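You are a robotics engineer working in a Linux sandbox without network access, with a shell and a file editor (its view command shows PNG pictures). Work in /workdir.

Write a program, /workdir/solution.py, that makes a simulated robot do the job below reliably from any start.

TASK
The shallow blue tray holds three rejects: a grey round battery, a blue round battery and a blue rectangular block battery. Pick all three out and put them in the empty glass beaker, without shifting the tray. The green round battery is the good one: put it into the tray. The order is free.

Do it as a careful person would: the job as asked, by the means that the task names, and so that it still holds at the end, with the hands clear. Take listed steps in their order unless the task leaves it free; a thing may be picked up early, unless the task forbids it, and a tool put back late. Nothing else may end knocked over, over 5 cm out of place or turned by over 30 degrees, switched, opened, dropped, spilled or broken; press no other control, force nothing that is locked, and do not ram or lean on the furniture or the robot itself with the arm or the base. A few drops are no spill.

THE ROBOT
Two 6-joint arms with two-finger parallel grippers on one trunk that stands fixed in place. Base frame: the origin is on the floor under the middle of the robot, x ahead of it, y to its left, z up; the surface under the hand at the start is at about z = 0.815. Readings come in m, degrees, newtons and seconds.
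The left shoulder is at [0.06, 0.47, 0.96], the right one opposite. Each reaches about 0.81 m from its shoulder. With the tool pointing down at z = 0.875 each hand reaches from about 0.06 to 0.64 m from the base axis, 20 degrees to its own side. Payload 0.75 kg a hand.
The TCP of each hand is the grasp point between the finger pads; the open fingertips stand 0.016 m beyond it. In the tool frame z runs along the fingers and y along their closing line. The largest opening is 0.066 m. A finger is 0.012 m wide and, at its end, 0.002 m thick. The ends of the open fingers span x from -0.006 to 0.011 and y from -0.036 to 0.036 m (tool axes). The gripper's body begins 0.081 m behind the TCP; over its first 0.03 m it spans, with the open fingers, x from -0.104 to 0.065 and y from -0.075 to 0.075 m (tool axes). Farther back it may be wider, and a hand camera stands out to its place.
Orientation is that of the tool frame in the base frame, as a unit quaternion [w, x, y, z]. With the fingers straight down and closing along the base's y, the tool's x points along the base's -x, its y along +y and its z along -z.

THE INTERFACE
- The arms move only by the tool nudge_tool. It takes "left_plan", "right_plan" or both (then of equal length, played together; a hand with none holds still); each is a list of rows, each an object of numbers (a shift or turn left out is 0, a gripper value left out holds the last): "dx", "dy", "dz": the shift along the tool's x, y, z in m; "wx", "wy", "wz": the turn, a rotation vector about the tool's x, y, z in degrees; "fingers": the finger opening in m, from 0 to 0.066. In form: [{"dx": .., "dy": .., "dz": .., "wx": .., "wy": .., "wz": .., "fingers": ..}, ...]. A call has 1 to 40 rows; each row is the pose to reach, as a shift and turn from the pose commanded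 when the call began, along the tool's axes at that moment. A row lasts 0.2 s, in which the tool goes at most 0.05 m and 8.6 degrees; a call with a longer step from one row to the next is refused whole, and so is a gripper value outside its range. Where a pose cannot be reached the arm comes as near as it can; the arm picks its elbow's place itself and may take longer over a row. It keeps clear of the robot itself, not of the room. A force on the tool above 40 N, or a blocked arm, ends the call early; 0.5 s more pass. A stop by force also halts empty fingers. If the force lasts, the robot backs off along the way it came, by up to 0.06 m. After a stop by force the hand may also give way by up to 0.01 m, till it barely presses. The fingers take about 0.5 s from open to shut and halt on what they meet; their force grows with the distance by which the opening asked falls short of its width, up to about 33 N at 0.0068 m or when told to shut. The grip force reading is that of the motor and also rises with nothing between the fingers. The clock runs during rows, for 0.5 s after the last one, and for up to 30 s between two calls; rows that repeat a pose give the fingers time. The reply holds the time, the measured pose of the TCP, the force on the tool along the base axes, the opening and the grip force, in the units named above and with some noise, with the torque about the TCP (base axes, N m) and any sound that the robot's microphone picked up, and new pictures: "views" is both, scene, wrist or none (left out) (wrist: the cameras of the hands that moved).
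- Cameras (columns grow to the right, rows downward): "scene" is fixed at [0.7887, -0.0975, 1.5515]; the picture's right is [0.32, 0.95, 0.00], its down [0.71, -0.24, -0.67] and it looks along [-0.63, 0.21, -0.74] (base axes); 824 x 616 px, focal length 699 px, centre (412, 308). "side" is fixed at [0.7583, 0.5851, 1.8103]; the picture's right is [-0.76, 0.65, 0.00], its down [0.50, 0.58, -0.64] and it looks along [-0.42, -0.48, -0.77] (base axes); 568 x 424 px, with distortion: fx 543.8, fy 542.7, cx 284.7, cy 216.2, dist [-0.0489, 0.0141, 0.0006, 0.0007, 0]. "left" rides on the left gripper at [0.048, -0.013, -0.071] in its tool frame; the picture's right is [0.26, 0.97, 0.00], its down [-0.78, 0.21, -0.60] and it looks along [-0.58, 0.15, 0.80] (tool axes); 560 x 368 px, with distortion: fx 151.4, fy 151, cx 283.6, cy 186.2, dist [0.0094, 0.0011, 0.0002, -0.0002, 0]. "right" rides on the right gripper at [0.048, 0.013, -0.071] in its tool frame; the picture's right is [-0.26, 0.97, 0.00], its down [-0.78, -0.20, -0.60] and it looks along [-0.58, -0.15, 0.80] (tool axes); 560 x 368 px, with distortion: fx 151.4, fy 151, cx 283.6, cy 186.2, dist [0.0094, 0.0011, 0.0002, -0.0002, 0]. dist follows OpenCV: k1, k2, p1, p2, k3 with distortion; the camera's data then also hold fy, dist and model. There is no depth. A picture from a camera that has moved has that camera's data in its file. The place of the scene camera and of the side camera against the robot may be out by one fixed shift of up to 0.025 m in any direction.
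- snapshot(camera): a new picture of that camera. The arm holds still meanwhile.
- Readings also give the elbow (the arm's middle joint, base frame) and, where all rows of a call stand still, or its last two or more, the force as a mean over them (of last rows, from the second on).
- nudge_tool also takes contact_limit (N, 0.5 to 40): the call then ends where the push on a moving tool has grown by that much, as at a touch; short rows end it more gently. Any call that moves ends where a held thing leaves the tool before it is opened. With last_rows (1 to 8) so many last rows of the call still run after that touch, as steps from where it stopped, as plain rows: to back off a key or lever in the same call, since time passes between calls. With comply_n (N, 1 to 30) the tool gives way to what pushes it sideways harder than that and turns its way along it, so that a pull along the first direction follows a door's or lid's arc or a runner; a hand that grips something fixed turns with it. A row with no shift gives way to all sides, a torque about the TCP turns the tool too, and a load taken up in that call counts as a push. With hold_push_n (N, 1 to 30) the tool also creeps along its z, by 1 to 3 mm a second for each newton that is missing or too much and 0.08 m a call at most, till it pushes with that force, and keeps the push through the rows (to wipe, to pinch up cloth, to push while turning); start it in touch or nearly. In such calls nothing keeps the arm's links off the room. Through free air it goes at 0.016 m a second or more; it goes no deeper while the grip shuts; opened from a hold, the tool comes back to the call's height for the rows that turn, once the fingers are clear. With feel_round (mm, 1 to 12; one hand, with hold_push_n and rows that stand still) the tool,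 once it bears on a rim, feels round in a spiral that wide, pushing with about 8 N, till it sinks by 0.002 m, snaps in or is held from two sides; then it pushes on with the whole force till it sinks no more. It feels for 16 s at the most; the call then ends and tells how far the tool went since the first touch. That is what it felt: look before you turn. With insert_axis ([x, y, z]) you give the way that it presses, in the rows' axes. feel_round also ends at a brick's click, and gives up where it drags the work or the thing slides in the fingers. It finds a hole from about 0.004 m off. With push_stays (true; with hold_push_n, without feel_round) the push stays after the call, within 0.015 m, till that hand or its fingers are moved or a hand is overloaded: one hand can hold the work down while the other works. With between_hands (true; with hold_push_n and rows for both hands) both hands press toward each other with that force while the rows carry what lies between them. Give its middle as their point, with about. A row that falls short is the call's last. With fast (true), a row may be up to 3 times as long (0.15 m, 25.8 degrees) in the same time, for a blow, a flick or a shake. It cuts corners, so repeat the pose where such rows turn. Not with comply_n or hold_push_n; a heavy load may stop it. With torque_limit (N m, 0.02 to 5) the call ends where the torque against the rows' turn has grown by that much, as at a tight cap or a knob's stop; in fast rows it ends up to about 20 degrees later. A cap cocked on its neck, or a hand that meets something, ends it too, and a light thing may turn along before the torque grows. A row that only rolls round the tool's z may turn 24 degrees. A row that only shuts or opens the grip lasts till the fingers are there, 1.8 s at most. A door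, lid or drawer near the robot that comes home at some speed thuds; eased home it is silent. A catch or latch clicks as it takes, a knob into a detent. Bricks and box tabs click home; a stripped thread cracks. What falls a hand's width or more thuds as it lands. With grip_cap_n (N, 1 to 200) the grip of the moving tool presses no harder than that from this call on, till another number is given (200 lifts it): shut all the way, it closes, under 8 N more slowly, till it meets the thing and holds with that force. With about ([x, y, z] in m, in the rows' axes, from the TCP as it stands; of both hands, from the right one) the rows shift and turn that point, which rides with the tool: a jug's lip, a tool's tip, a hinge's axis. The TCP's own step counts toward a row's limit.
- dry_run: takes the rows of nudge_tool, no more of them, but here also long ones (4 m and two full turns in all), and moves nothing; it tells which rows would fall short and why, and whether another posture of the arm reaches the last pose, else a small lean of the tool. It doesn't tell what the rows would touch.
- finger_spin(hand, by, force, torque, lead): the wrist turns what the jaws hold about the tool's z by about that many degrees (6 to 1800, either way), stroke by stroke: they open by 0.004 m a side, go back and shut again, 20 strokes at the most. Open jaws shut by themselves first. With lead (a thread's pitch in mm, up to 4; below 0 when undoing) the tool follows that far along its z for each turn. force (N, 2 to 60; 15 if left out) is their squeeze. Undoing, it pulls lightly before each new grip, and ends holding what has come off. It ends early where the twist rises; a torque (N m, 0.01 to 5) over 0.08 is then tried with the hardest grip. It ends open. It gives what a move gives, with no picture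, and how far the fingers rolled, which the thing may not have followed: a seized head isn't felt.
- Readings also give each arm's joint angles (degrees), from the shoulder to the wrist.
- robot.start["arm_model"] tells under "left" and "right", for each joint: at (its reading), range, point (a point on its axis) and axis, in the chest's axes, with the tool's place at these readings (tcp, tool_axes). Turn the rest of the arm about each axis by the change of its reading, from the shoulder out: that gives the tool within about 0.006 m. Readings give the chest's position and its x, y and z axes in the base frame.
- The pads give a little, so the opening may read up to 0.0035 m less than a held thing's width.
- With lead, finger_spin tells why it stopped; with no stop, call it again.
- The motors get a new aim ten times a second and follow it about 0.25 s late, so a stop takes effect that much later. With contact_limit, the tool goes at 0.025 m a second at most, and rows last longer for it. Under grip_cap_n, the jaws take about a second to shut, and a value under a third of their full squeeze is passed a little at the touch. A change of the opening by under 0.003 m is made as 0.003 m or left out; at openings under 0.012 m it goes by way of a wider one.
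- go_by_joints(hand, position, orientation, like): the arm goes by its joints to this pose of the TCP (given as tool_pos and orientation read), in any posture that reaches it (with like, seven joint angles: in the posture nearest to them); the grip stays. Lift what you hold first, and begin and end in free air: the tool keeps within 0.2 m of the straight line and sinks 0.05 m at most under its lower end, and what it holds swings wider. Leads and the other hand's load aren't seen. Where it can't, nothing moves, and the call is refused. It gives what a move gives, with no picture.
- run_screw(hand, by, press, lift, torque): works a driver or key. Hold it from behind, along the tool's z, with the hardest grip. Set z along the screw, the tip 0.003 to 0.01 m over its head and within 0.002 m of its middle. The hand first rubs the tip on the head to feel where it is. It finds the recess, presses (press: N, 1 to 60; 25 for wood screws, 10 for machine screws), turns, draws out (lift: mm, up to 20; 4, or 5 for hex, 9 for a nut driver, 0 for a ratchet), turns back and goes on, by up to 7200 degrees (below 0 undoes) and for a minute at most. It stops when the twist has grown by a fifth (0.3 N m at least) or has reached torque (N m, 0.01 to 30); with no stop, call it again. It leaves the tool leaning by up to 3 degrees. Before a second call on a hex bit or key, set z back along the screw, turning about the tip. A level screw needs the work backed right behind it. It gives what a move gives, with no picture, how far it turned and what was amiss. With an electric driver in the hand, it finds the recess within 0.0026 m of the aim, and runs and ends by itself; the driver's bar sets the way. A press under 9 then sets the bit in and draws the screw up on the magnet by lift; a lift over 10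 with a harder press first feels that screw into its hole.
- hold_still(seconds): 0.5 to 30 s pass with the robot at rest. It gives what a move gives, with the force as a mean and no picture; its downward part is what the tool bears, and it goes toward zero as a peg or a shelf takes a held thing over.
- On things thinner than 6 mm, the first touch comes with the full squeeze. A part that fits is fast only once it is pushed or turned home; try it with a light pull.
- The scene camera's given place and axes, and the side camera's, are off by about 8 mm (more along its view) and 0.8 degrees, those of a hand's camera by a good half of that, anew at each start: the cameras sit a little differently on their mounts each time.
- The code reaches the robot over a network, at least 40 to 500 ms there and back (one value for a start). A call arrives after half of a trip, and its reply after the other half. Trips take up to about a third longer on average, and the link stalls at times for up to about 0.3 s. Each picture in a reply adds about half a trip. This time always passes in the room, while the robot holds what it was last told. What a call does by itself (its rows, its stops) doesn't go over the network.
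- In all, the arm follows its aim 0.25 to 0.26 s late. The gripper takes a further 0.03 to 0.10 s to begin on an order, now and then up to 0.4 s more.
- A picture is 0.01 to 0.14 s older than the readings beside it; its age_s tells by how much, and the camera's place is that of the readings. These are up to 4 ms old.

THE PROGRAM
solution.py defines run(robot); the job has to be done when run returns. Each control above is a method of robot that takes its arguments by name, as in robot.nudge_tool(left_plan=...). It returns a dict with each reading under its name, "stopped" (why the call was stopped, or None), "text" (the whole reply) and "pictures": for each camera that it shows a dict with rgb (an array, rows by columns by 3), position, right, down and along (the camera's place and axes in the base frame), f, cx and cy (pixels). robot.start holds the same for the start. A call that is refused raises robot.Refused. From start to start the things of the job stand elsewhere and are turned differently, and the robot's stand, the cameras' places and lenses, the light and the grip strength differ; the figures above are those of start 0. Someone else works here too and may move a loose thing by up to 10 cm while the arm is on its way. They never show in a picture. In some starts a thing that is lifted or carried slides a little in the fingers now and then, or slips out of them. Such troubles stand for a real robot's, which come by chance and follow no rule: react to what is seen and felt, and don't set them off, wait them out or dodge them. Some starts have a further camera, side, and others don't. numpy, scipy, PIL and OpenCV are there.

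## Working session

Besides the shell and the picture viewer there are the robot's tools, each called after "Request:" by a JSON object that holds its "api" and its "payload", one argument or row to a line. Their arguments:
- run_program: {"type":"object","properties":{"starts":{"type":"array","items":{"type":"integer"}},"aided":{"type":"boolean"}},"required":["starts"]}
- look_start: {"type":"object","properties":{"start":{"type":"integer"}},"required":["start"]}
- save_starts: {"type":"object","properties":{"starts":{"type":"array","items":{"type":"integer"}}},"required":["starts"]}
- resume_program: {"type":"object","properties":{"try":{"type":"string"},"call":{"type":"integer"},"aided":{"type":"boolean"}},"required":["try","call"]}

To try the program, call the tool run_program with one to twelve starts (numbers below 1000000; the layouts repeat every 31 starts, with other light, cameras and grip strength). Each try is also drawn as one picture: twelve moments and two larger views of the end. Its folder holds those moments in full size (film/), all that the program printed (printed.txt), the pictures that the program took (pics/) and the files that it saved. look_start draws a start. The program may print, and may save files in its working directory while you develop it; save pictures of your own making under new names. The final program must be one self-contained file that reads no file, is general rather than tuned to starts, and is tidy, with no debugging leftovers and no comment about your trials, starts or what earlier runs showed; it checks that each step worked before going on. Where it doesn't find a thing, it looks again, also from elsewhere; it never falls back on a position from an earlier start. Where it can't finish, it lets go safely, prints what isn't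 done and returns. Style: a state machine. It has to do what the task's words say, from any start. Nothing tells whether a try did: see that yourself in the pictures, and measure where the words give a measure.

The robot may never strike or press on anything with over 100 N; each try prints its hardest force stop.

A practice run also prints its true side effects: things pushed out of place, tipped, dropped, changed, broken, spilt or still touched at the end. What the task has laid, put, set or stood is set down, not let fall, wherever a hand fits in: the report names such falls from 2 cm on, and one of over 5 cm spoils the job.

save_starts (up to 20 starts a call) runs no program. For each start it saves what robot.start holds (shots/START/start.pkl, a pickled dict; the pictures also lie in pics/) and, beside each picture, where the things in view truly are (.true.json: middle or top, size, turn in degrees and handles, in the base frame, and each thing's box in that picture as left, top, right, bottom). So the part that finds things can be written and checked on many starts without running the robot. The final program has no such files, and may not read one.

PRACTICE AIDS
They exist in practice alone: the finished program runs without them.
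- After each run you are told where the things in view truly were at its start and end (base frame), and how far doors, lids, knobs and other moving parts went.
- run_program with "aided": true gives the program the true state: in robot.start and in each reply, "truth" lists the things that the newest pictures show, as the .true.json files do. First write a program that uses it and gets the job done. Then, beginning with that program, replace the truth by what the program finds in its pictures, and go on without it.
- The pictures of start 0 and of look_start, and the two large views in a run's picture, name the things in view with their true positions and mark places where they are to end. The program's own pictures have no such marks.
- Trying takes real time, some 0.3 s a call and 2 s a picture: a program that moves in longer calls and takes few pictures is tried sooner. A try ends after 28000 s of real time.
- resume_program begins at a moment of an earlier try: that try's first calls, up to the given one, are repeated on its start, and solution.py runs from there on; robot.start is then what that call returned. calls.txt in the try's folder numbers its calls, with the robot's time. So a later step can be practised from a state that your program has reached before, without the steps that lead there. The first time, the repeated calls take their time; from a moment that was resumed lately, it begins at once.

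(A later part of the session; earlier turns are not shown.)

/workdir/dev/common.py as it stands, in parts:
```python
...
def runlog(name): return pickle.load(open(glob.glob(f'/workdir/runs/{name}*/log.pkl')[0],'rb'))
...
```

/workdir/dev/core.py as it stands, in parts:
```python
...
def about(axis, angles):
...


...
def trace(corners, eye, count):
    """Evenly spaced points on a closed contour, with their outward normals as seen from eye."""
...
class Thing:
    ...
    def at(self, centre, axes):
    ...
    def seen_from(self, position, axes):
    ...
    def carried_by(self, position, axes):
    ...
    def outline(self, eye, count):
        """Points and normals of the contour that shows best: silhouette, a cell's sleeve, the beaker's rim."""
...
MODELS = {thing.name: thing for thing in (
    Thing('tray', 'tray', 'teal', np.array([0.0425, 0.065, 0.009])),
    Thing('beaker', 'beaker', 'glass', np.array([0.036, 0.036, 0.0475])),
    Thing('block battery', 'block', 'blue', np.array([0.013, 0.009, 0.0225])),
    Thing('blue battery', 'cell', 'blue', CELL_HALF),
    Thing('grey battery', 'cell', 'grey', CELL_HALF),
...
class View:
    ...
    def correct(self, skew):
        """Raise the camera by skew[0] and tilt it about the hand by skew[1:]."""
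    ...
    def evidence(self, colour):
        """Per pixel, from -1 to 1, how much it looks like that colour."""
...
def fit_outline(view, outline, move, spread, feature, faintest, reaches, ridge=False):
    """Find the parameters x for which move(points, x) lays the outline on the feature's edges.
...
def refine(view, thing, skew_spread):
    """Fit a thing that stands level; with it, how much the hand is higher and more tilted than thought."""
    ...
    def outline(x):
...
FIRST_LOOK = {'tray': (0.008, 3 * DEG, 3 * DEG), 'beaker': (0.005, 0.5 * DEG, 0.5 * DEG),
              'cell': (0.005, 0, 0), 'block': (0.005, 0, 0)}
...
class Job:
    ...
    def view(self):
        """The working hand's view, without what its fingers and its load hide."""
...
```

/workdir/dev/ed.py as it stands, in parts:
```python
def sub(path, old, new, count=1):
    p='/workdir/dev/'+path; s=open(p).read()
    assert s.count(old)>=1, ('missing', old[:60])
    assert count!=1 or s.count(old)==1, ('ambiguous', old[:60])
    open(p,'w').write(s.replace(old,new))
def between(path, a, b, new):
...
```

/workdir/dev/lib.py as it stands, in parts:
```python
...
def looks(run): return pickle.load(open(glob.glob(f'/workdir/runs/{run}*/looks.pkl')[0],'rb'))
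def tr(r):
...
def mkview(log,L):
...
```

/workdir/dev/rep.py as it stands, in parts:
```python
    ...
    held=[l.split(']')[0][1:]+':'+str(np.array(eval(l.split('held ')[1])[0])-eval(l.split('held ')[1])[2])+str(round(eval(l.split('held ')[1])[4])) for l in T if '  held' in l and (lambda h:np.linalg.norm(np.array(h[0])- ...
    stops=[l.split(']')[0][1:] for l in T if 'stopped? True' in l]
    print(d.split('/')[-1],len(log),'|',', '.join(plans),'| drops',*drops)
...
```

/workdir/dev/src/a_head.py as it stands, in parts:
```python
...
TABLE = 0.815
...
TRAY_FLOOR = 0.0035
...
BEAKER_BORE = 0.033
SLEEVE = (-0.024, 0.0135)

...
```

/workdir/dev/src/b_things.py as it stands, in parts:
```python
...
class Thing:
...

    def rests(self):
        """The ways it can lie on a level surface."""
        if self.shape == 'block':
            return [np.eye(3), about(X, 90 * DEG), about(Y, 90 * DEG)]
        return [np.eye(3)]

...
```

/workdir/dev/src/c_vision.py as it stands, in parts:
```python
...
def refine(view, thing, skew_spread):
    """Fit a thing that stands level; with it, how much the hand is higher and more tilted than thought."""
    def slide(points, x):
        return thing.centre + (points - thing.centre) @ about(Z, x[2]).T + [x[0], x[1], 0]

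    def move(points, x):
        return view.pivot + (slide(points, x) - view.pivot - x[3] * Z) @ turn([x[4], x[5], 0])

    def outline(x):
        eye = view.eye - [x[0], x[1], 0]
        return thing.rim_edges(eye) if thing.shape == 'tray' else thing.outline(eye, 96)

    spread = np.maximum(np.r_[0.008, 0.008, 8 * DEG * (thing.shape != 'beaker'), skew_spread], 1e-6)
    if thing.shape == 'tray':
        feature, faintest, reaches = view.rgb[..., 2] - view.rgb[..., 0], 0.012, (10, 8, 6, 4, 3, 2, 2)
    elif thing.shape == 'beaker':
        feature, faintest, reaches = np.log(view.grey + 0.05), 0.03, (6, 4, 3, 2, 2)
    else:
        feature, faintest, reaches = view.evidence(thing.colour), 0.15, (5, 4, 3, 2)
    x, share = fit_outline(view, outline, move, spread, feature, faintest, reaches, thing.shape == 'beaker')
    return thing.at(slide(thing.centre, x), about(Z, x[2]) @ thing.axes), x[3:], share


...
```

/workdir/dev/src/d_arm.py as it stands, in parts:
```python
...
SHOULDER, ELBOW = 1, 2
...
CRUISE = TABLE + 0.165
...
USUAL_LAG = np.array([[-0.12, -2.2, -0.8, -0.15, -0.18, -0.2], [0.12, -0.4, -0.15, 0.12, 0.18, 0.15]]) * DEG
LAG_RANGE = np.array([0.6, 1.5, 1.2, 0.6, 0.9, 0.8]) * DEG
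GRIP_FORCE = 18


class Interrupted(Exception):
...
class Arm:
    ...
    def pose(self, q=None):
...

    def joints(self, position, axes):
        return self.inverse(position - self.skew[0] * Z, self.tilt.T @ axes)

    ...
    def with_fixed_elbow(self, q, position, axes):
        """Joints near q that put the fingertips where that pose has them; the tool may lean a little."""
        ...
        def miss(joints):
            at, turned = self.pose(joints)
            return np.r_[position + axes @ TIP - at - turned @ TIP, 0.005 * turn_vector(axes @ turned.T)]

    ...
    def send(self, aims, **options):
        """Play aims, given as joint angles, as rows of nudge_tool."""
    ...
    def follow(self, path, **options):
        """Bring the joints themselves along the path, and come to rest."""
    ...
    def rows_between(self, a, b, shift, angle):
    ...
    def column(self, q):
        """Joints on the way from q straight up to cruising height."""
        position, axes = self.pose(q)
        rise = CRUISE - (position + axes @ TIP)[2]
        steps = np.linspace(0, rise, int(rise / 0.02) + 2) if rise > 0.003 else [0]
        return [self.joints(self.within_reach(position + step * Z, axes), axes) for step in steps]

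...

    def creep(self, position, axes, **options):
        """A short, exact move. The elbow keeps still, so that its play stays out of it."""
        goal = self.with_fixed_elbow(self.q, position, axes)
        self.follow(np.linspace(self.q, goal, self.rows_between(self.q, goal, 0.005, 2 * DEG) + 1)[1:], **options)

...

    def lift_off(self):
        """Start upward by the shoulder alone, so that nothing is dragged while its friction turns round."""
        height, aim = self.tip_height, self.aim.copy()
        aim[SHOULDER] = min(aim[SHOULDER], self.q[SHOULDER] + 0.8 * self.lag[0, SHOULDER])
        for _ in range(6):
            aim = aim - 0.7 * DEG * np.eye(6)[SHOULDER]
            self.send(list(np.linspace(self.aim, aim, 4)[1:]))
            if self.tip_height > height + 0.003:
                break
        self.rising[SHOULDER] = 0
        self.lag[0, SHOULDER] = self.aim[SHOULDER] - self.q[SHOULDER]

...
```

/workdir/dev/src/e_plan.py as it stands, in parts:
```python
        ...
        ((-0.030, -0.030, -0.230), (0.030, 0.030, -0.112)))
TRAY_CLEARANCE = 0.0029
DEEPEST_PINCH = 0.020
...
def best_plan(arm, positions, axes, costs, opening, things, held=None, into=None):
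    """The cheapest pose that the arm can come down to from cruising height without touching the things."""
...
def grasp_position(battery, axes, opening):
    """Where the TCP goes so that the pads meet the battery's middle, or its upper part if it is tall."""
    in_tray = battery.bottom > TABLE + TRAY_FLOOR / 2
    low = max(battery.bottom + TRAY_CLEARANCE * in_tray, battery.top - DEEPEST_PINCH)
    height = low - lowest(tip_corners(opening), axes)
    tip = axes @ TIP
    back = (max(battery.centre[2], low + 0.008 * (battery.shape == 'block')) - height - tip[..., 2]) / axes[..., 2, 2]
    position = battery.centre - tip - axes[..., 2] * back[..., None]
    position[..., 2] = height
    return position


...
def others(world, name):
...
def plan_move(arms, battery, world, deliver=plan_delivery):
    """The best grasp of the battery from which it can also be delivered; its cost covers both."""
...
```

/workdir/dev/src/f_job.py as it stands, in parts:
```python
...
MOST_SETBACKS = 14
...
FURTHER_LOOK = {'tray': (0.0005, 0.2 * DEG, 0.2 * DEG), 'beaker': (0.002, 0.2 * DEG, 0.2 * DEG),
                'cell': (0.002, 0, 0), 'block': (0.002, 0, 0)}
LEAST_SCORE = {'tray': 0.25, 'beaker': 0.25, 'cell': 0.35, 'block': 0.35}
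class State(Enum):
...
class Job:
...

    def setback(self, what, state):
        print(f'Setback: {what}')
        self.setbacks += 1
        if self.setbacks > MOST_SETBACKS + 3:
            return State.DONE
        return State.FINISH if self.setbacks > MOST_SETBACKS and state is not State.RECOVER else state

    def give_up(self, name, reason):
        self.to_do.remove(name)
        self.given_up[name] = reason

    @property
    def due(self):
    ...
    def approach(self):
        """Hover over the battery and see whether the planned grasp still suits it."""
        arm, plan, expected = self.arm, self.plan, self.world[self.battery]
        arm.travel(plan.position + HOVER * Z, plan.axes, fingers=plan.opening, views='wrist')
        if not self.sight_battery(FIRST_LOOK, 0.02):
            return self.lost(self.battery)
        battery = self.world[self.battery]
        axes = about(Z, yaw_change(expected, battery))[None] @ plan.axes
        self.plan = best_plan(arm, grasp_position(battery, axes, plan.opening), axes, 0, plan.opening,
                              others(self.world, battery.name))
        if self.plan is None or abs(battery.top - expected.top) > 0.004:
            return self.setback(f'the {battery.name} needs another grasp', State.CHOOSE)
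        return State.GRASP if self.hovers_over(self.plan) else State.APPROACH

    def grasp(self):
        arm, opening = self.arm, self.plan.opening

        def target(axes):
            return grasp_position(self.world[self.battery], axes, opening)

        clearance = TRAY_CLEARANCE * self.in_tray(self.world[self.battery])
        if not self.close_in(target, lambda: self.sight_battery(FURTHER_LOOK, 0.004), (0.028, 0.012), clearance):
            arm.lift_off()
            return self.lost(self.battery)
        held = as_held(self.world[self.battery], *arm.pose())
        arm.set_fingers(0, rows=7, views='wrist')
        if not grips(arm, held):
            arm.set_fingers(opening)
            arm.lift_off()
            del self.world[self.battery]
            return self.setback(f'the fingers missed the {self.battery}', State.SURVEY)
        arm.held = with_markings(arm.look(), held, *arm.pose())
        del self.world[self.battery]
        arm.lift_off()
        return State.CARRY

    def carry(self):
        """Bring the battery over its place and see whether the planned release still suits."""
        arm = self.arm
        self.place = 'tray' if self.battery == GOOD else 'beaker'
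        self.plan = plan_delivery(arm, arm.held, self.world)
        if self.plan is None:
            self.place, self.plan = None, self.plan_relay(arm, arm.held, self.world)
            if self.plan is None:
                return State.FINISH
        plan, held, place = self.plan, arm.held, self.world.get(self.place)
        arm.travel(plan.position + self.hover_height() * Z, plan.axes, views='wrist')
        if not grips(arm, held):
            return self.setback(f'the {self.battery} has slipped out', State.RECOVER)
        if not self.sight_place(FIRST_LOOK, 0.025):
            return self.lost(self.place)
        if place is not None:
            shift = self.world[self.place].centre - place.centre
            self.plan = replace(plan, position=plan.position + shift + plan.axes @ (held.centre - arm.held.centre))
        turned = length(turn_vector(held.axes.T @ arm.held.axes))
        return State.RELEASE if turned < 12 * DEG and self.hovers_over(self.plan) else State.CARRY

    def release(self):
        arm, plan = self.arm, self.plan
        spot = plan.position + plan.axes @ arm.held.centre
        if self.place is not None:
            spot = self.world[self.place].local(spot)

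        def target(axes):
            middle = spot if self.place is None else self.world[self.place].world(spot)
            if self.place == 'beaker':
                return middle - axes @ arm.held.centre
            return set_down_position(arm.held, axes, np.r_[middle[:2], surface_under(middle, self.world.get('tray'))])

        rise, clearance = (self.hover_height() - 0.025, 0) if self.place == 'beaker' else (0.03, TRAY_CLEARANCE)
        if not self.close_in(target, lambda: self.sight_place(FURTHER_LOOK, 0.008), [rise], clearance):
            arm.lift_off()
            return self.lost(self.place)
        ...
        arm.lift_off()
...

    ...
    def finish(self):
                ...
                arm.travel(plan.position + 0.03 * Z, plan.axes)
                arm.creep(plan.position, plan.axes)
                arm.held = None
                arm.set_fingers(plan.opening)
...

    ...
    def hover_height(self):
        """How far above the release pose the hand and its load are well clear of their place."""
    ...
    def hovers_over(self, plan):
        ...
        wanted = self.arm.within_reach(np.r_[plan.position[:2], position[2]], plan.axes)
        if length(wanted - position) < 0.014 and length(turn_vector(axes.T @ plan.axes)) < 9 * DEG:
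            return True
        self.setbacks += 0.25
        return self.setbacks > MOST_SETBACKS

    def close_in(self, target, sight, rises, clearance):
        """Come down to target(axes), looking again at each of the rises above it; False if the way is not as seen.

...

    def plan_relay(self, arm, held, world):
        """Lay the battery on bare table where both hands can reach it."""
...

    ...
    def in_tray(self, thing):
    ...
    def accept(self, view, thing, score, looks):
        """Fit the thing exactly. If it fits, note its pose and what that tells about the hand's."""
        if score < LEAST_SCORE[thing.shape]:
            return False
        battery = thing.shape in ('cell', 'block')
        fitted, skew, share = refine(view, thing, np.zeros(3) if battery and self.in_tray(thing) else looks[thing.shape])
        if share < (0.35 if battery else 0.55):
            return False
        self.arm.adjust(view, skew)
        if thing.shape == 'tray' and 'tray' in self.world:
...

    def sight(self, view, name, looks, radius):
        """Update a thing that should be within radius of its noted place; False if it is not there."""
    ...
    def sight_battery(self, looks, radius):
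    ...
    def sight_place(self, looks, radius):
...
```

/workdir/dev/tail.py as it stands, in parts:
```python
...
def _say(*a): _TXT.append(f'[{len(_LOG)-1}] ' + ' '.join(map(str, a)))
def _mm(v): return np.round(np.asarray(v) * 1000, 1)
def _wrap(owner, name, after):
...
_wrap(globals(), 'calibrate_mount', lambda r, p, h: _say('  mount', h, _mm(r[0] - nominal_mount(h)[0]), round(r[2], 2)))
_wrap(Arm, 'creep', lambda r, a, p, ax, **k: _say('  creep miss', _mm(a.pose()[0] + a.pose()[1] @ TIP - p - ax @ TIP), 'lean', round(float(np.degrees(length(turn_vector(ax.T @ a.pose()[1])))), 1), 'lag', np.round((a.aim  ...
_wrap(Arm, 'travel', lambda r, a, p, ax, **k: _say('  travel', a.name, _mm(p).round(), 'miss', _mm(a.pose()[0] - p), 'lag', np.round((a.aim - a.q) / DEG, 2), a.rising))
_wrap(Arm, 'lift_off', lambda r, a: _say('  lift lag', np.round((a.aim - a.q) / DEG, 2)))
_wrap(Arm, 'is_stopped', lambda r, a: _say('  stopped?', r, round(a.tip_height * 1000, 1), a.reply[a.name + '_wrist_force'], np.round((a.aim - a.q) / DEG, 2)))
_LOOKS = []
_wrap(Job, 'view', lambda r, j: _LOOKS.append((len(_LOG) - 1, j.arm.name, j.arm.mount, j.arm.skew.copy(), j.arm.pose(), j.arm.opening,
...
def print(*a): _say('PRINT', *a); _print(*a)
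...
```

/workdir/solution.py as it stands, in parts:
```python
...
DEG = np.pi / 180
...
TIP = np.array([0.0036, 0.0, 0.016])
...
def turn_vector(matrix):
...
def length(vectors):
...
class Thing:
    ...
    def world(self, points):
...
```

```bash
cd /workdir/dev; cp -r src /workdir/dev/src_011; cat > /tmp/e1.py <<'EOF'
import sys; sys.path.insert(0,'/workdir/dev')
from ed import *
between('src/d_arm.py','    def creep(self','    def lift_off(self','''    def creep(self, position, axes, rise, **options):
        """A short, exact move to that far above the pose, from where sink() leads to it.

        The elbow keeps still, so that its play stays out of it.
        """
        arc = min(rise, LAST_BIT)
        goal = self.with_fixed_elbow(self.q, position + (rise - arc) * Z, axes)
        goal[SHOULDER] -= arc / self.radius
        self.follow(np.linspace(self.q, goal, self.rows_between(self.q, goal, 0.005, 2 * DEG) + 1)[1:], **options)

    def line_up(self, position, axes):
        """Whether the shoulder alone would bring the fingertips to that pose; if not, turn the other joints to suit."""
        goal = self.with_fixed_elbow(self.q, position, axes)
        goal[SHOULDER] = self.q[SHOULDER]
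        if length(self.tip(goal) - self.tip()) < 0.0018:
            return True
        self.follow([goal])
        return False

    def sink(self, height):
        """Lower the fingertips to that height by the shoulder alone, and rest there without pressing.

        Returns how far above it they have ended, which is more than a little only if they stand on something.
        """
        lag = max(self.lag[1, SHOULDER], USUAL_LAG[1, SHOULDER])
        aim = self.aim.copy()
        aim[SHOULDER] = max(aim[SHOULDER], self.q[SHOULDER] + self.lag[1, SHOULDER])
        while self.tip()[2] > height + 0.0016 and aim[SHOULDER] - self.q[SHOULDER] < lag + 1.0 * DEG:
            aim[SHOULDER] += max(self.tip()[2] - height - 0.005, 0.0015) / self.radius
            self.send([aim.copy()] * 2)
        aim[SHOULDER] = self.q[SHOULDER] + self.lag[:, SHOULDER].mean()
        self.send([aim])
        return self.tip()[2] - height

''')
sub('src/d_arm.py','''    def joints(self, position, axes):''','''    def tip(self, q=None):
        position, axes = self.pose(q)
        return position + axes @ TIP

    @property
    def radius(self):
        return length((self.tip() - self.base)[:2])

    def joints(self, position, axes):''')
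sub('src/d_arm.py','''            at, turned = self.pose(joints)
            return np.r_[position + axes @ TIP - at - turned @ TIP, 0.005 * turn_vector(axes @ turned.T)]''','''            return np.r_[position + axes @ TIP - self.tip(joints), 0.005 * turn_vector(axes @ self.pose(joints)[1].T)]''')
sub('src/d_arm.py','''        rise = CRUISE - (position + axes @ TIP)[2]''','''        rise = CRUISE - self.tip(q)[2]''')
sub('src/d_arm.py','height, aim = self.tip_height, self.aim.copy()','height, aim = self.tip()[2], self.aim.copy()')
sub('src/d_arm.py','if self.tip_height > height + 0.003:','if self.tip()[2] > height + 0.003:')
sub('src/d_arm.py','GRIP_FORCE = 18\n','GRIP_FORCE = 18\nLAST_BIT = 0.012\n')
between('src/f_job.py','    def close_in(self','    def plan_relay(self','''    def close_in(self, target, sight, rises):
        """Come down to target(axes), looking again at each of the rises above it; False if the way is not as seen."""
        arm, axes = self.arm, self.plan.axes
        for rise in rises:
            arm.creep(target(axes), axes, rise, views='wrist')
            if not sight():
                return False
        if rises[-1] > LAST_BIT:
            arm.creep(target(axes), axes, LAST_BIT)
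        for _ in range(3):
            axes = arm.pose()[1]
            if arm.line_up(target(axes), axes):
                break
        return arm.sink((target(axes) + axes @ TIP)[2]) < 0.009

''')
sub('src/f_job.py','''        clearance = TRAY_CLEARANCE * self.in_tray(self.world[self.battery])
        if not self.close_in(target, lambda: self.sight_battery(FURTHER_LOOK, 0.004), (0.028, 0.012), clearance):''','''        if not self.close_in(target, lambda: self.sight_battery(FURTHER_LOOK, 0.004), (0.028, LAST_BIT)):''')
sub('src/f_job.py','''        rise, clearance = (self.hover_height() - 0.025, 0) if self.place == 'beaker' else (0.03, TRAY_CLEARANCE)
        if not self.close_in(target, lambda: self.sight_place(FURTHER_LOOK, 0.008), [rise], clearance):''','''        rise = self.hover_height() - 0.025 if self.place == 'beaker' else 0.03
        if not self.close_in(target, lambda: self.sight_place(FURTHER_LOOK, 0.008), [rise]):''')
sub('src/f_job.py','''                arm.creep(plan.position, plan.axes)
''','''                arm.creep(plan.position, plan.axes, LAST_BIT)
                arm.sink((plan.position + plan.axes @ TIP)[2])
''')
sub('src/e_plan.py','TRAY_CLEARANCE = 0.0029','TRAY_CLEARANCE = 0.0032')
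s=open('/workdir/dev/tail.py').read()
i=s.index("_wrap(Arm, 'creep'"); j=s.index("_wrap(Arm, 'travel'")
s=s[:i]+"""_wrap(Arm, 'creep', lambda r, a, p, ax, rise, **k: _say('  creep', rise, 'off', _mm(a.tip() - p - ax @ TIP), 'lean', round(float(np.degrees(length(turn_vector(ax.T @ a.pose()[1])))), 1), 'lag', np.round((a.aim - a.q) / DEG, 2), a.rising))
_LAST = []
_wrap(Arm, 'line_up', lambda r, a, p, ax: (_LAST.append(p + ax @ TIP), _say('  line_up', r, 'off', _mm(a.tip() - p - ax @ TIP), 'lag', np.round((a.aim - a.q) / DEG, 2), a.rising)))
_wrap(Arm, 'sink', lambda r, a, h: _say('  sink left', _mm(r), 'off', _mm(a.tip() - _LAST[-1]) if _LAST else None, 'lag', np.round(a.lag[:, 1] / DEG, 2), 'STUCK' if r > 0.0018 else ''))
"""+s[j:]
i=s.index("_wrap(Arm, 'is_stopped'"); j=s.index("_LOOKS = []")
s=s[:i]+s[j:]
open('/workdir/dev/tail.py','w').write(s)
sub('rep.py',"""stops=[l.split(']')[0][1:] for l in T if 'stopped? True' in l]""","""stops=[l.split(']')[0][1:]+':'+l.split()[3] for l in T if 'STUCK' in l]""")
EOF
python /tmp/e1.py; python build.py tail.py; grep -n "tip_height\|is_stopped" /workdir/solution.py; cat t_c.py lib.py; ls /workdir/runs
```

```text
# close views of the target battery: python t_c.py RUN name idx...
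from lib import *
run,name=sys.argv[1],sys.argv[2]+' battery'; log=runlog(run); ims=[]; LL=looks(run)
for k,L in enumerate(LL):
    if L[0] in map(int,sys.argv[3:]):
        v=mkview(log,L); t=C.MODELS[name].at(*L[6][name]); th=[(t,(0,255,255))]
        if name in LL[k+1][6]: th.append((C.MODELS[name].at(*LL[k+1][6][name]),(0,0,255)))
        ims+=[label(crop(v,t.centre,60,3,th),L[0]),crop(v,t.centre,60,3,im=ev(v,t.colour))]
sheet(ims,4,'../out/a.jpg')
from common import *; import core as C
np.set_printoptions(suppress=True,precision=1,linewidth=200)
def looks(run): return pickle.load(open(glob.glob(f'/workdir/runs/{run}*/looks.pkl')[0],'rb'))
def tr(r):
    t=r['truth']; t=t.get('things',t) if isinstance(t,dict) else t
    return [x for x in t if 'centre' in x]
def mkview(log,L):
    idx,hand,mount,skew,(pos,ax),opening,world,held=L
    v=C.View(log[idx][1]['pictures'][hand],pos+ax@mount[0],ax@mount[1],pos); C.hide_fingers(v,pos,ax,opening); return v
def img(v,s=1): 
    im=(np.clip(v.rgb[:,:,::-1]*0.85,0,1)**0.8*255).astype(np.uint8)
    return cv2.resize(im,None,fx=s,fy=s,interpolation=cv2.INTER_CUBIC) if s!=1 else im.copy()
def crop(v,pt,r=60,s=4,things=(),im=None):
    u=v.pixels(np.array(pt)[None])[0].round().astype(int)
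    M=np.array([[s,0,(r-u[0])*s],[0,s,(r-u[1])*s]],float)
    im=cv2.warpAffine(img(v) if im is None else im,M,(2*r*s,2*r*s),flags=cv2.INTER_CUBIC)
    for t,c in things:
        for p in v.pixels(t.outline(v.eye,48)[0]):
            q=M@np.r_[p,1]
            if abs(q).max()<5000: cv2.circle(im,(int(q[0]*8),int(q[1]*8)),8,c,-1,cv2.LINE_AA,3)
    return im
def ev(v,c): return cv2.cvtColor(((v.evidence(c)*v.clear+1)*127).astype(np.uint8),cv2.COLOR_GRAY2BGR)
def label(im,t): cv2.putText(im,str(t),(4,16),0,0.55,(0,255,255),2); return im
003_start0
004_start0
005_start16
006_start16
007_start10
007_start16
007_start23
007_start25
007_start28
008_start16
009_start16
010_start0
010_start10
010_start23
010_start25
011_start0
011_start1
011_start2
011_start3
011_start4
011_start5
011_start6
011_start7
012_start1
```

```bash
cd /workdir/dev; grep -n "blue battery\|==" /workdir/runs/011_start2/trace.txt | cut -c1-170 | sed -n 1,60p
```

```text
7:[8] == PREPARE -> SURVEY right None t 14 w 0.066  
16:[11]   refine blue battery [582.9   1.8 825.5] -5.0 moved [-0.4 -0.7] skew [-0. -0.  0.] share 0.5
17:[11]   accept blue battery 0.87 True armskew [-2.9  0.6  1.7]
24:[13] == SURVEY -> CHOOSE left None t 32 w 0.066  
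25:[13] == CHOOSE -> APPROACH left block battery t 32 w 0.066 cost 10.5 lean 48 roll 0 
34:[14] == APPROACH -> GRASP left block battery t 41 w 0.0461  
52:[25] == GRASP -> CARRY left block battery t 60 w 0.0259  [('battery', [0.59, 0.0, 0.824]), ('lab bea', [0.46, 0.101, 0.862])]
57:[26] == CARRY -> RELEASE left block battery t 64 w 0.0259 cost 2.1 lean 20 roll 0 
66:[33] == RELEASE -> VERIFY left block battery t 76 w 0.0319  [('battery', [0.59, 0.0, 0.824]), ('lab bea', [0.455, 0.097, 0.862])]
70:[35] == VERIFY -> CHOOSE left block battery t 86 w 0.066  [('battery', [0.59, 0.0, 0.824]), ('lab bea', [0.455, 0.097, 0.862])]
71:[35] == CHOOSE -> APPROACH left blue battery t 86 w 0.066 cost 8.5 lean 37 roll -10 
75:[36]   refine blue battery [588.4  -4.9 825.5] -2.4 moved [ 0.8 -0.7] skew [-0.  0.  0.] share 0.58
76:[36]   accept blue battery 0.76 True armskew [-0.9  0.8  0.4]
77:[36] PRINT Setback: the blue battery needs another grasp
78:[36] == APPROACH -> CHOOSE left blue battery t 92 w 0.0269  
79:[36] == CHOOSE -> APPROACH left blue battery t 92 w 0.0269 cost 9.5 lean 42 roll -5 
83:[38]   refine blue battery [588.7  -4.5 825.5] -3.1 moved [ 0.2 -0.1] skew [-0.  0.  0.] share 0.61
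84:[38]   accept blue battery 0.75 True armskew [-0.5  0.7  0.3]
85:[38] == APPROACH -> GRASP left blue battery t 97 w 0.0269  
89:[39]   refine blue battery [589.6  -1.4 825.5] 1.9 moved [0.4 1.5] skew [ 0. -0.  0.] share 0.65
90:[39]   accept blue battery 0.42 True armskew [-0.3  0.7  0.3]
94:[40]   refine blue battery [589.6  -0.  825.5] 3.6 moved [2.  0.9] skew [ 0. -0. -0.] share 0.36
95:[40]   accept blue battery 0.38 True armskew [-0.6  0.7  0.2]
103:[50] PRINT Setback: the fingers missed the blue battery
104:[50] == GRASP -> SURVEY left blue battery t 117 w 0.0269  [('battery', [0.592, -0.001, 0.824]), ('lab bea', [0.455, 0.097, 0.862])]
107:[54]   refine blue battery [586.2   1.4 825.5] -6.6 moved [-0.6 -0.7] skew [-0. -0.  0.] share 0.62
108:[54]   accept blue battery 0.88 True armskew [-2.9  0.6  1.7]
109:[54] == SURVEY -> CHOOSE right blue battery t 130 w 0.066  
111:[55] == CHOOSE -> APPROACH left blue battery t 136 w 0.0269 cost 9.9 lean 37 roll -10 
115:[56]   refine blue battery [580.1  -3.8 825.5] 173.7 moved [-1.5 -0.2] skew [ 0. -0. -0.] share 0.61
116:[56]   accept blue battery 0.68 True armskew [-1.   1.   0.4]
117:[56] PRINT Setback: the blue battery needs another grasp
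118:[56] == APPROACH -> CHOOSE left blue battery t 143 w 0.0269  
119:[56] == CHOOSE -> APPROACH left blue battery t 143 w 0.0269 cost 9.7 lean 39 roll -15 
123:[58]   refine blue battery [580.5  -3.4 825.5] 174.1 moved [ 1.7 -0.8] skew [-0.  0. -0.] share 0.56
124:[58]   accept blue battery 0.65 True armskew [-1.6  0.9  0.6]
125:[58] == APPROACH -> GRASP left blue battery t 148 w 0.0269  
129:[59]   refine blue battery [591.6  -4.5 825.5] -6.9 moved [-1.4  1.9] skew [-0. -0.  0.] share 0.58
130:[59]   accept blue battery 0.57 True armskew [-1.5  0.9  0.5]
134:[60]   refine blue battery [592.   -1.1 825.5] 0.2 moved [ 0.3 -0.6] skew [-0.  0.  0.] share 0.58
135:[60]   accept blue battery 0.44 True armskew [-1.5  0.8  0.4]
143:[68] == GRASP -> CARRY left blue battery t 165 w 0.0122  [('battery', [0.592, 0.0, 0.824]), ('lab bea', [0.455, 0.097, 0.862])]
148:[69] == CARRY -> RELEASE left blue battery t 170 w 0.0122 cost 0.4 lean 0 roll 0 
156:[75] == RELEASE -> VERIFY left blue battery t 181 w 0.0202  [('battery', [0.592, 0.0, 0.824]), ('lab bea', [0.454, 0.097, 0.862])]
160:[77] == VERIFY -> CHOOSE left blue battery t 189 w 0.066  [('battery', [0.592, 0.0, 0.824]), ('lab bea', [0.454, 0.097, 0.862])]
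162:[78] == CHOOSE -> APPROACH right grey battery t 194 w 0.066 cost 10.8 lean 36 roll 5 
168:[79] == APPROACH -> GRASP right grey battery t 201 w 0.0269  
186:[89] == GRASP -> CARRY right grey battery t 218 w 0.013  [('battery', [0.591, -0.001, 0.824]), ('lab bea', [0.454, 0.097, 0.862])]
191:[90] == CARRY -> RELEASE right grey battery t 223 w 0.013 cost 4.8 lean 40 roll 0 
200:[96] == RELEASE -> VERIFY right grey battery t 232 w 0.0199  [('battery', [0.591, -0.001, 0.824]), ('lab bea', [0.454, 0.097, 0.862])]
205:[98] == VERIFY -> CHOOSE left grey battery t 244 w 0.066  [('battery', [0.591, -0.001, 0.824]), ('lab bea', [0.454, 0.097, 0.862])]
206:[98] == CHOOSE -> SURVEY left grey battery t 244 w 0.066 cost 4.8 lean 40 roll 0 
211:[102] == SURVEY -> CHOOSE right grey battery t 254 w 0.066  
212:[102] == CHOOSE -> APPROACH right green battery t 254 w 0.066 cost 4.5 lean 36 roll 0 
216:[103] == APPROACH -> GRASP right green battery t 261 w 0.0269  
228:[114] == GRASP -> CARRY right green battery t 278 w 0.013  [('battery', [0.591, -0.001, 0.824]), ('lab bea', [0.454, 0.097, 0.862])]
233:[115] == CARRY -> RELEASE right green battery t 284 w 0.013 cost 1.9 lean 35 roll 0 
243:[123] == RELEASE -> VERIFY right green battery t 297 w 0.0199  [('battery', [0.591, -0.001, 0.824]), ('lab bea', [0.454, 0.097, 0.862])]
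249:[125] == VERIFY -> CHOOSE right green battery t 307 w 0.066  [('battery', [0.591, -0.001, 0.824]), ('lab bea', [0.454, 0.097, 0.862])]
250:[125] == CHOOSE -> FINISH right green battery t 307 w 0.066 cost 1.9 lean 35 roll 0 
```

```bash
cd /workdir/dev; python t_c.py 011_start2 blue 38 39 40 58 59 60
```

```text
(no output)
```

View /workdir/out/a.jpg

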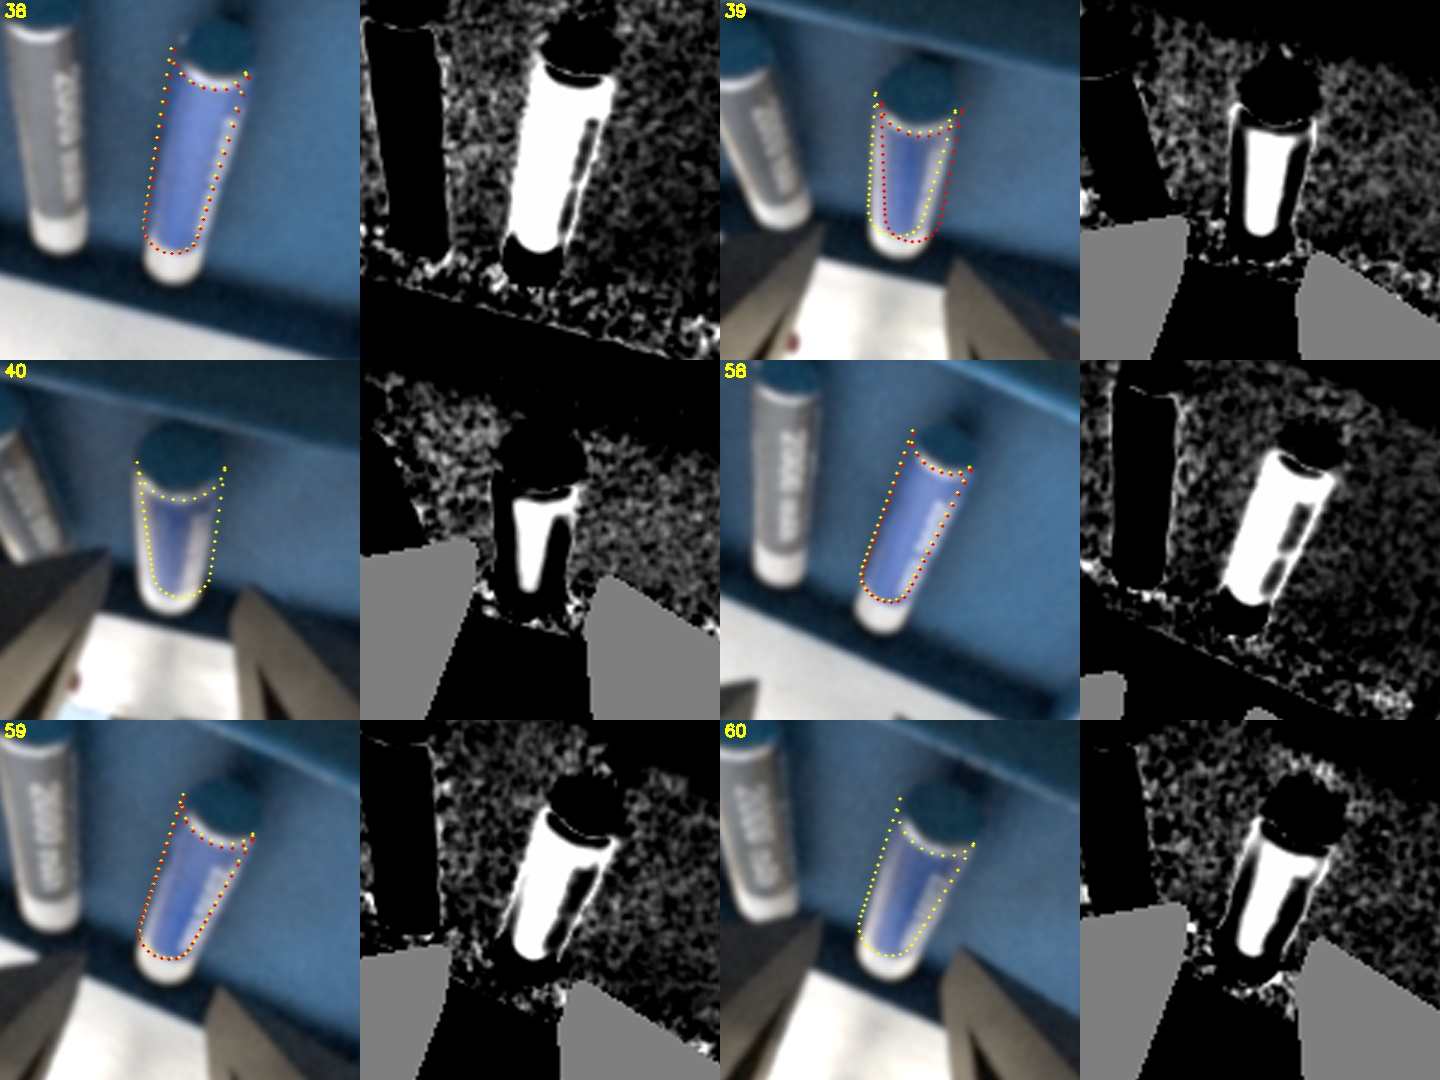

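```bash
cd /workdir/dev; cat > t_red.py <<'EOF'
from lib import *
import core
def fit(view, thing, whole):
    old=C.SLEEVE
    def move(points,x): return thing.centre + (points - thing.centre) @ C.about(C.Z, x[2]).T + [x[0], x[1], 0]
    if whole: C.SLEEVE=whole
    feat=np.log(view.rgb[...,0]+0.05) if whole else view.evidence(thing.colour)
    x,share=C.fit_outline(view,lambda x: thing.outline(view.eye-[x[0],x[1],0],96),move,np.array([.008,.008,8*C.DEG]),feat,0.05 if whole else 0.15,(5,4,3,2))
    C.SLEEVE=old
    return thing.at(thing.centre+[x[0],x[1],0],C.about(C.Z,x[2])@thing.axes),share
res={}
for run in sorted(glob.glob('/workdir/runs/011*')):
    run=run.split('/')[-1]; log=runlog(run); LL=looks(run); T=open(f'/workdir/runs/{run}/trace.txt').read()
    for L in LL:
        for name in ('blue battery','grey battery'):
            if f'[{L[0]}]   accept {name}' not in T or name not in L[6] or 'tray' not in L[6]: continue
            v=mkview(log,L); tray=C.MODELS['tray'].at(*L[6]['tray']); cell=C.MODELS[name].at(*L[6][name])
            loc=cell.seen_from(tray.centre,tray.axes)
            t2,sk,sh=C.refine(v,tray,C.FIRST_LOOK['tray'] if v.eye[2]>0.955 else C.FURTHER_LOOK['tray']); v.correct(sk)
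            cell=loc.carried_by(t2.centre,t2.axes)
            tt=tr(log[L[0]][1]); ty=[x for x in tt if x['name']=='battery tray']
            if not ty: continue
            ty=ty[0]; cs=[x for x in tt if 'batter' in x['name'] and x is not ty]
            c=min(cs,key=lambda x:np.linalg.norm(np.array(x['centre'])-ty['centre']-(cell.centre-t2.centre)))
            true=np.array(c['centre'])-ty['centre']
            row=[]
            for key,whole in (('col',None),('red',(-0.0245,0.0245))):
                a,s=fit(v,cell,whole); e=((a.centre-t2.centre-true)@a.axes*1000)[:2]
                res.setdefault((name[:4],key),[]).append([*e,s]); row.append(f'{key} {e} {s:.2f}')
            print(run[4:],L[0],name[:4],round((v.eye[2]-0.815)*1000),*row)
for k,v in res.items():
    v=np.array(v); print(k,len(v),'mean',v.mean(0).round(2).tolist(),'sd',v.std(0).round(2).tolist(),'min share',v[:,2].min().round(2))
EOF
python t_red.py
```

```text
start0 36 blue 152 col [-0.   0.6] 0.52 red [-0.7 -0.5] 0.88
start0 37 blue 119 col [-0.1  0.5] 0.55 red [-0.8 -0.4] 0.79
start0 38 blue 107 col [-0.3  0.3] 0.57 red [-0.8 -0.5] 0.75
start0 56 grey 142 col [-3.3 -1.4] 0.62 red [-3.  -1.1] 0.83
start0 57 grey 110 col [-3.1  0.1] 0.61 red [-2.7 -0.7] 0.78
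start0 58 grey 97 col [-3.3 -1.2] 0.54 red [-2.5 -1.3] 0.72
start1 33 blue 150 col [-1.4  0.6] 0.50 red [-1.7 -0.6] 0.69
start1 34 blue 115 col [-1.4 -1.6] 0.55 red [-1.3 -0.6] 0.65
start1 35 blue 102 col [-0.8 -1.3] 0.54 red [-1.3 -0.7] 0.54
start1 56 grey 143 col [-1.8  0.2] 0.58 red [-2.3 -0.6] 0.69
start1 57 grey 119 col [-1.6 -0.6] 0.58 red [-1.9 -0.5] 0.64
start1 58 grey 108 col [-2.5  0.5] 0.62 red [-2.3 -0.6] 0.56
start2 36 blue 118 col [ 0.7 -2.4] 0.61 red [-0.7 -1.4] 0.56
start2 38 blue 107 col [ 0.6 -1.5] 0.59 red [-0.5 -0.2] 0.56
start2 39 blue 69 col [ 1.  -2.5] 0.53 red [-1.5 -1.3] 0.55
start2 40 blue 58 col [1.1 2.8] 0.36 red [-0.9  0.4] 0.40
start2 56 blue 120 col [0.6 0.9] 0.52 red [-1.  -0.3] 0.59
start2 58 blue 113 col [ 0.8 -1.8] 0.58 red [-1.  -0.5] 0.52
start2 59 blue 81 col [ 1.4 -1.9] 0.58 red [-0.8 -1. ] 0.57
start2 60 blue 68 col [ 1.5 -2.3] 0.50 red [-1.  -1.2] 0.57
start2 79 grey 120 col [ 1.  -0.1] 0.56 red [ 1.8 -1. ] 0.82
start2 80 grey 84 col [-0.5  1.2] 0.68 red [ 0.4 -0.9] 0.60
start2 81 grey 74 col [-0.4  1.4] 0.73 red [ 0.5 -1.1] 0.57
start3 33 blue 143 col [-1.2  0.8] 0.49 red [-1.1 -0.5] 0.67
start3 34 blue 115 col [-1.3 -1.2] 0.60 red [-1.2 -0.8] 0.70
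start3 35 blue 102 col [-0.2 -1. ] 0.57 red [-0.8 -1.2] 0.58
start3 51 grey 149 col [0.4 0.1] 0.91 red [ 0.3 -0.4] 0.77
start3 52 grey 117 col [ 0.6 -0.4] 0.81 red [ 0.5 -0.6] 0.71
start3 53 grey 107 col [-0.  0.] 0.79 red [ 0.4 -0.6] 0.67
start4 33 blue 158 col [-1.6  1. ] 0.58 red [-1.5 -0.2] 0.79
start4 34 blue 118 col [-0.6 -0.9] 0.63 red [-1.  -0.4] 0.79
start4 35 blue 104 col [-0.2 -0.5] 0.62 red [-0.7 -0.5] 0.74
start4 58 grey 140 col [-3.5 -0.6] 0.67 red [-3.2 -0.2] 0.91
start4 59 grey 124 col [-3.2 -0.5] 0.65 red [-3.  -0.2] 0.84
start4 60 grey 108 col [-3.3 -0.3] 0.82 red [-3.  -0.2] 0.72
start5 36 blue 143 col [-0.7 -0.5] 0.67 red [-1.   0.3] 0.84
start5 37 blue 114 col [-0.4 -0.8] 0.66 red [-0.8  0.2] 0.72
start5 38 blue 101 col [-0.4 -0.2] 0.74 red [-0.7  0.4] 0.69
start5 54 grey 139 col [ 0.8 -0. ] 0.64 red [0.9 0.1] 0.96
start5 55 grey 110 col [ 0.8 -0. ] 0.65 red [0.9 0. ] 0.95
start5 56 grey 94 col [0.2 0.4] 0.66 red [1.  0.1] 0.91
start6 34 blue 133 col [-1.9 -1.1] 0.57 red [-1.7  0.1] 0.68
start6 35 blue 114 col [-0.9 -0.9] 0.60 red [-1.2  0.1] 0.64
start6 36 blue 100 col [-0.8 -0.5] 0.66 red [-1.3  0.6] 0.48
start6 55 grey 132 col [-1.   1.3] 0.49 red [-2.5  1.7] 0.51
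start6 56 grey 99 col [-3.6 -0.6] 0.56 red [-4.  -0.2] 0.78
start6 57 grey 82 col [-4.2 -0. ] 0.59 red [-4.   0.5] 0.65
start7 34 blue 139 col [-1.3  0.2] 0.49 red [-1.2  2. ] 0.45
start7 35 blue 105 col [-0.2 -0.4] 0.55 red [-1.4  0.8] 0.49
start7 36 blue 96 col [-0.  -0.1] 0.61 red [-1.1  0.6] 0.52
start7 53 grey 126 col [-1.9  0.4] 0.50 red [-1.6  0.5] 0.69
start7 54 grey 92 col [-0.6 -0. ] 0.52 red [-1.7  0.4] 0.68
start7 55 grey 79 col [-2.   0.4] 0.53 red [-1.6  0.7] 0.58
('blue', 'col') 29 mean [-0.28, -0.54, 0.57] sd [0.92, 1.18, 0.07] min share 0.36
('blue', 'red') 29 mean [-1.06, -0.26, 0.63] sd [0.3, 0.71, 0.12] min share 0.4
('grey', 'col') 24 mean [-1.5, 0.0, 0.64] sd [1.65, 0.68, 0.11] min share 0.49
('grey', 'red') 24 mean [-1.36, -0.25, 0.73] sd [1.75, 0.68, 0.12] min share 0.51
```

```bash
cd /workdir/dev; sed -i "s/('red',(-0.0245,0.0245)))/('red',(-0.024,0.0135)),('red2',(-0.025,0.0135)))/" t_red.py; python t_red.py | tail -6
```

```text
('blue', 'col') 29 mean [-0.28, -0.54, 0.57] sd [0.92, 1.18, 0.07] min share 0.36
('blue', 'red') 29 mean [-1.72, -0.22, 0.59] sd [0.27, 0.74, 0.1] min share 0.36
('blue', 'red2') 29 mean [-0.71, -0.2, 0.59] sd [0.26, 0.73, 0.1] min share 0.38
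('grey', 'col') 24 mean [-1.5, 0.0, 0.64] sd [1.65, 0.68, 0.11] min share 0.49
('grey', 'red') 24 mean [-1.96, -0.2, 0.7] sd [1.72, 0.69, 0.09] min share 0.51
('grey', 'red2') 24 mean [-0.96, -0.22, 0.69] sd [1.72, 0.69, 0.09] min share 0.51
```

```bash
cd /workdir/dev; cat > /tmp/e2.py <<'EOF'
import sys; sys.path.insert(0,'/workdir/dev')
from ed import *
sub('src/a_head.py','SLEEVE = (-0.024, 0.0135)','SLEEVE = (-0.0245, 0.0135)')
sub('src/b_things.py','''    def rests(self):''','''    @property
    def on_tray_floor(self):
        return self.bottom > TABLE + TRAY_FLOOR / 2

    def rests(self):''')
sub('src/e_plan.py','''    in_tray = battery.bottom > TABLE + TRAY_FLOOR / 2
    low = max(battery.bottom + TRAY_CLEARANCE * in_tray, battery.top - DEEPEST_PINCH)''','''    low = max(battery.bottom + TRAY_CLEARANCE * battery.on_tray_floor, battery.top - DEEPEST_PINCH)''')
sub('src/c_vision.py','''    else:
        feature, faintest, reaches = view.evidence(thing.colour), 0.15, (5, 4, 3, 2)''','''    elif thing.shape == 'cell' and thing.on_tray_floor and thing.colour != 'green':
        feature, faintest, reaches = np.log(view.rgb[..., 0] + 0.05), 0.05, (5, 4, 3, 2)
    else:
        feature, faintest, reaches = view.evidence(thing.colour), 0.15, (5, 4, 3, 2)''')
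sub('src/f_job.py','''        if score < LEAST_SCORE[thing.shape]:
            return False
        battery = thing.shape in ('cell', 'block')
        fitted, skew, share = refine(view, thing, np.zeros(3) if battery and self.in_tray(thing) else looks[thing.shape])
        if share < (0.35 if battery else 0.55):''','''        battery = thing.shape in ('cell', 'block')
        if score < LEAST_SCORE[thing.shape] * (0.5 if battery and looks is FURTHER_LOOK else 1):
            return False
        fitted, skew, share = refine(view, thing, np.zeros(3) if battery and self.in_tray(thing) else looks[thing.shape])
        if share < (0.25 if battery else 0.55):''')
sub('src/f_job.py','''        self.plan = best_plan(arm, grasp_position(battery, axes, plan.opening), axes, 0, plan.opening,
                              others(self.world, battery.name))
        if self.plan is None or abs(battery.top - expected.top) > 0.004:
            return self.setback(f'the {battery.name} needs another grasp', State.CHOOSE)
        return State.GRASP if self.hovers_over(self.plan) else State.APPROACH
''','''        self.plan = best_plan(arm, grasp_position(battery, axes, plan.opening), axes, 0, plan.opening,
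                              others(self.world, battery.name))
        if self.plan is None or abs(battery.top - expected.top) > 0.004:
            self.plan = plan_move([arm], battery, self.world)
        if self.plan is None:
            return self.again(State.CHOOSE)
        suits = self.plan.opening == plan.opening and self.hovers_over(self.plan)
        return State.GRASP if suits else self.again(State.APPROACH)
''')
sub('src/f_job.py','''        return State.RELEASE if turned < 12 * DEG and self.hovers_over(self.plan) else State.CARRY''','''        return State.RELEASE if turned < 12 * DEG and self.hovers_over(self.plan) else self.again(State.CARRY)''')
sub('src/f_job.py','''        if length(wanted - position) < 0.014 and length(turn_vector(axes.T @ plan.axes)) < 9 * DEG:
            return True
        self.setbacks += 0.25
        return self.setbacks > MOST_SETBACKS
''','''        return length(wanted - position) < 0.014 and length(turn_vector(axes.T @ plan.axes)) < 9 * DEG
''')
between('src/f_job.py','    def setback(self','    def give_up(self','''    def setback(self, what, state):
        print(f'Setback: {what}')
        return self.again(state, 1)

    def again(self, state, weight=0.25):
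        """Go back to that state, unless the job has gone back too often."""
        self.setbacks += weight
        if self.setbacks > MOST_SETBACKS + 3:
            return State.DONE
        return State.FINISH if self.setbacks > MOST_SETBACKS and state is not State.RECOVER else state

''')
EOF
python /tmp/e2.py; python build.py tail.py; python -c "import core"
```

```text
(no output)
```

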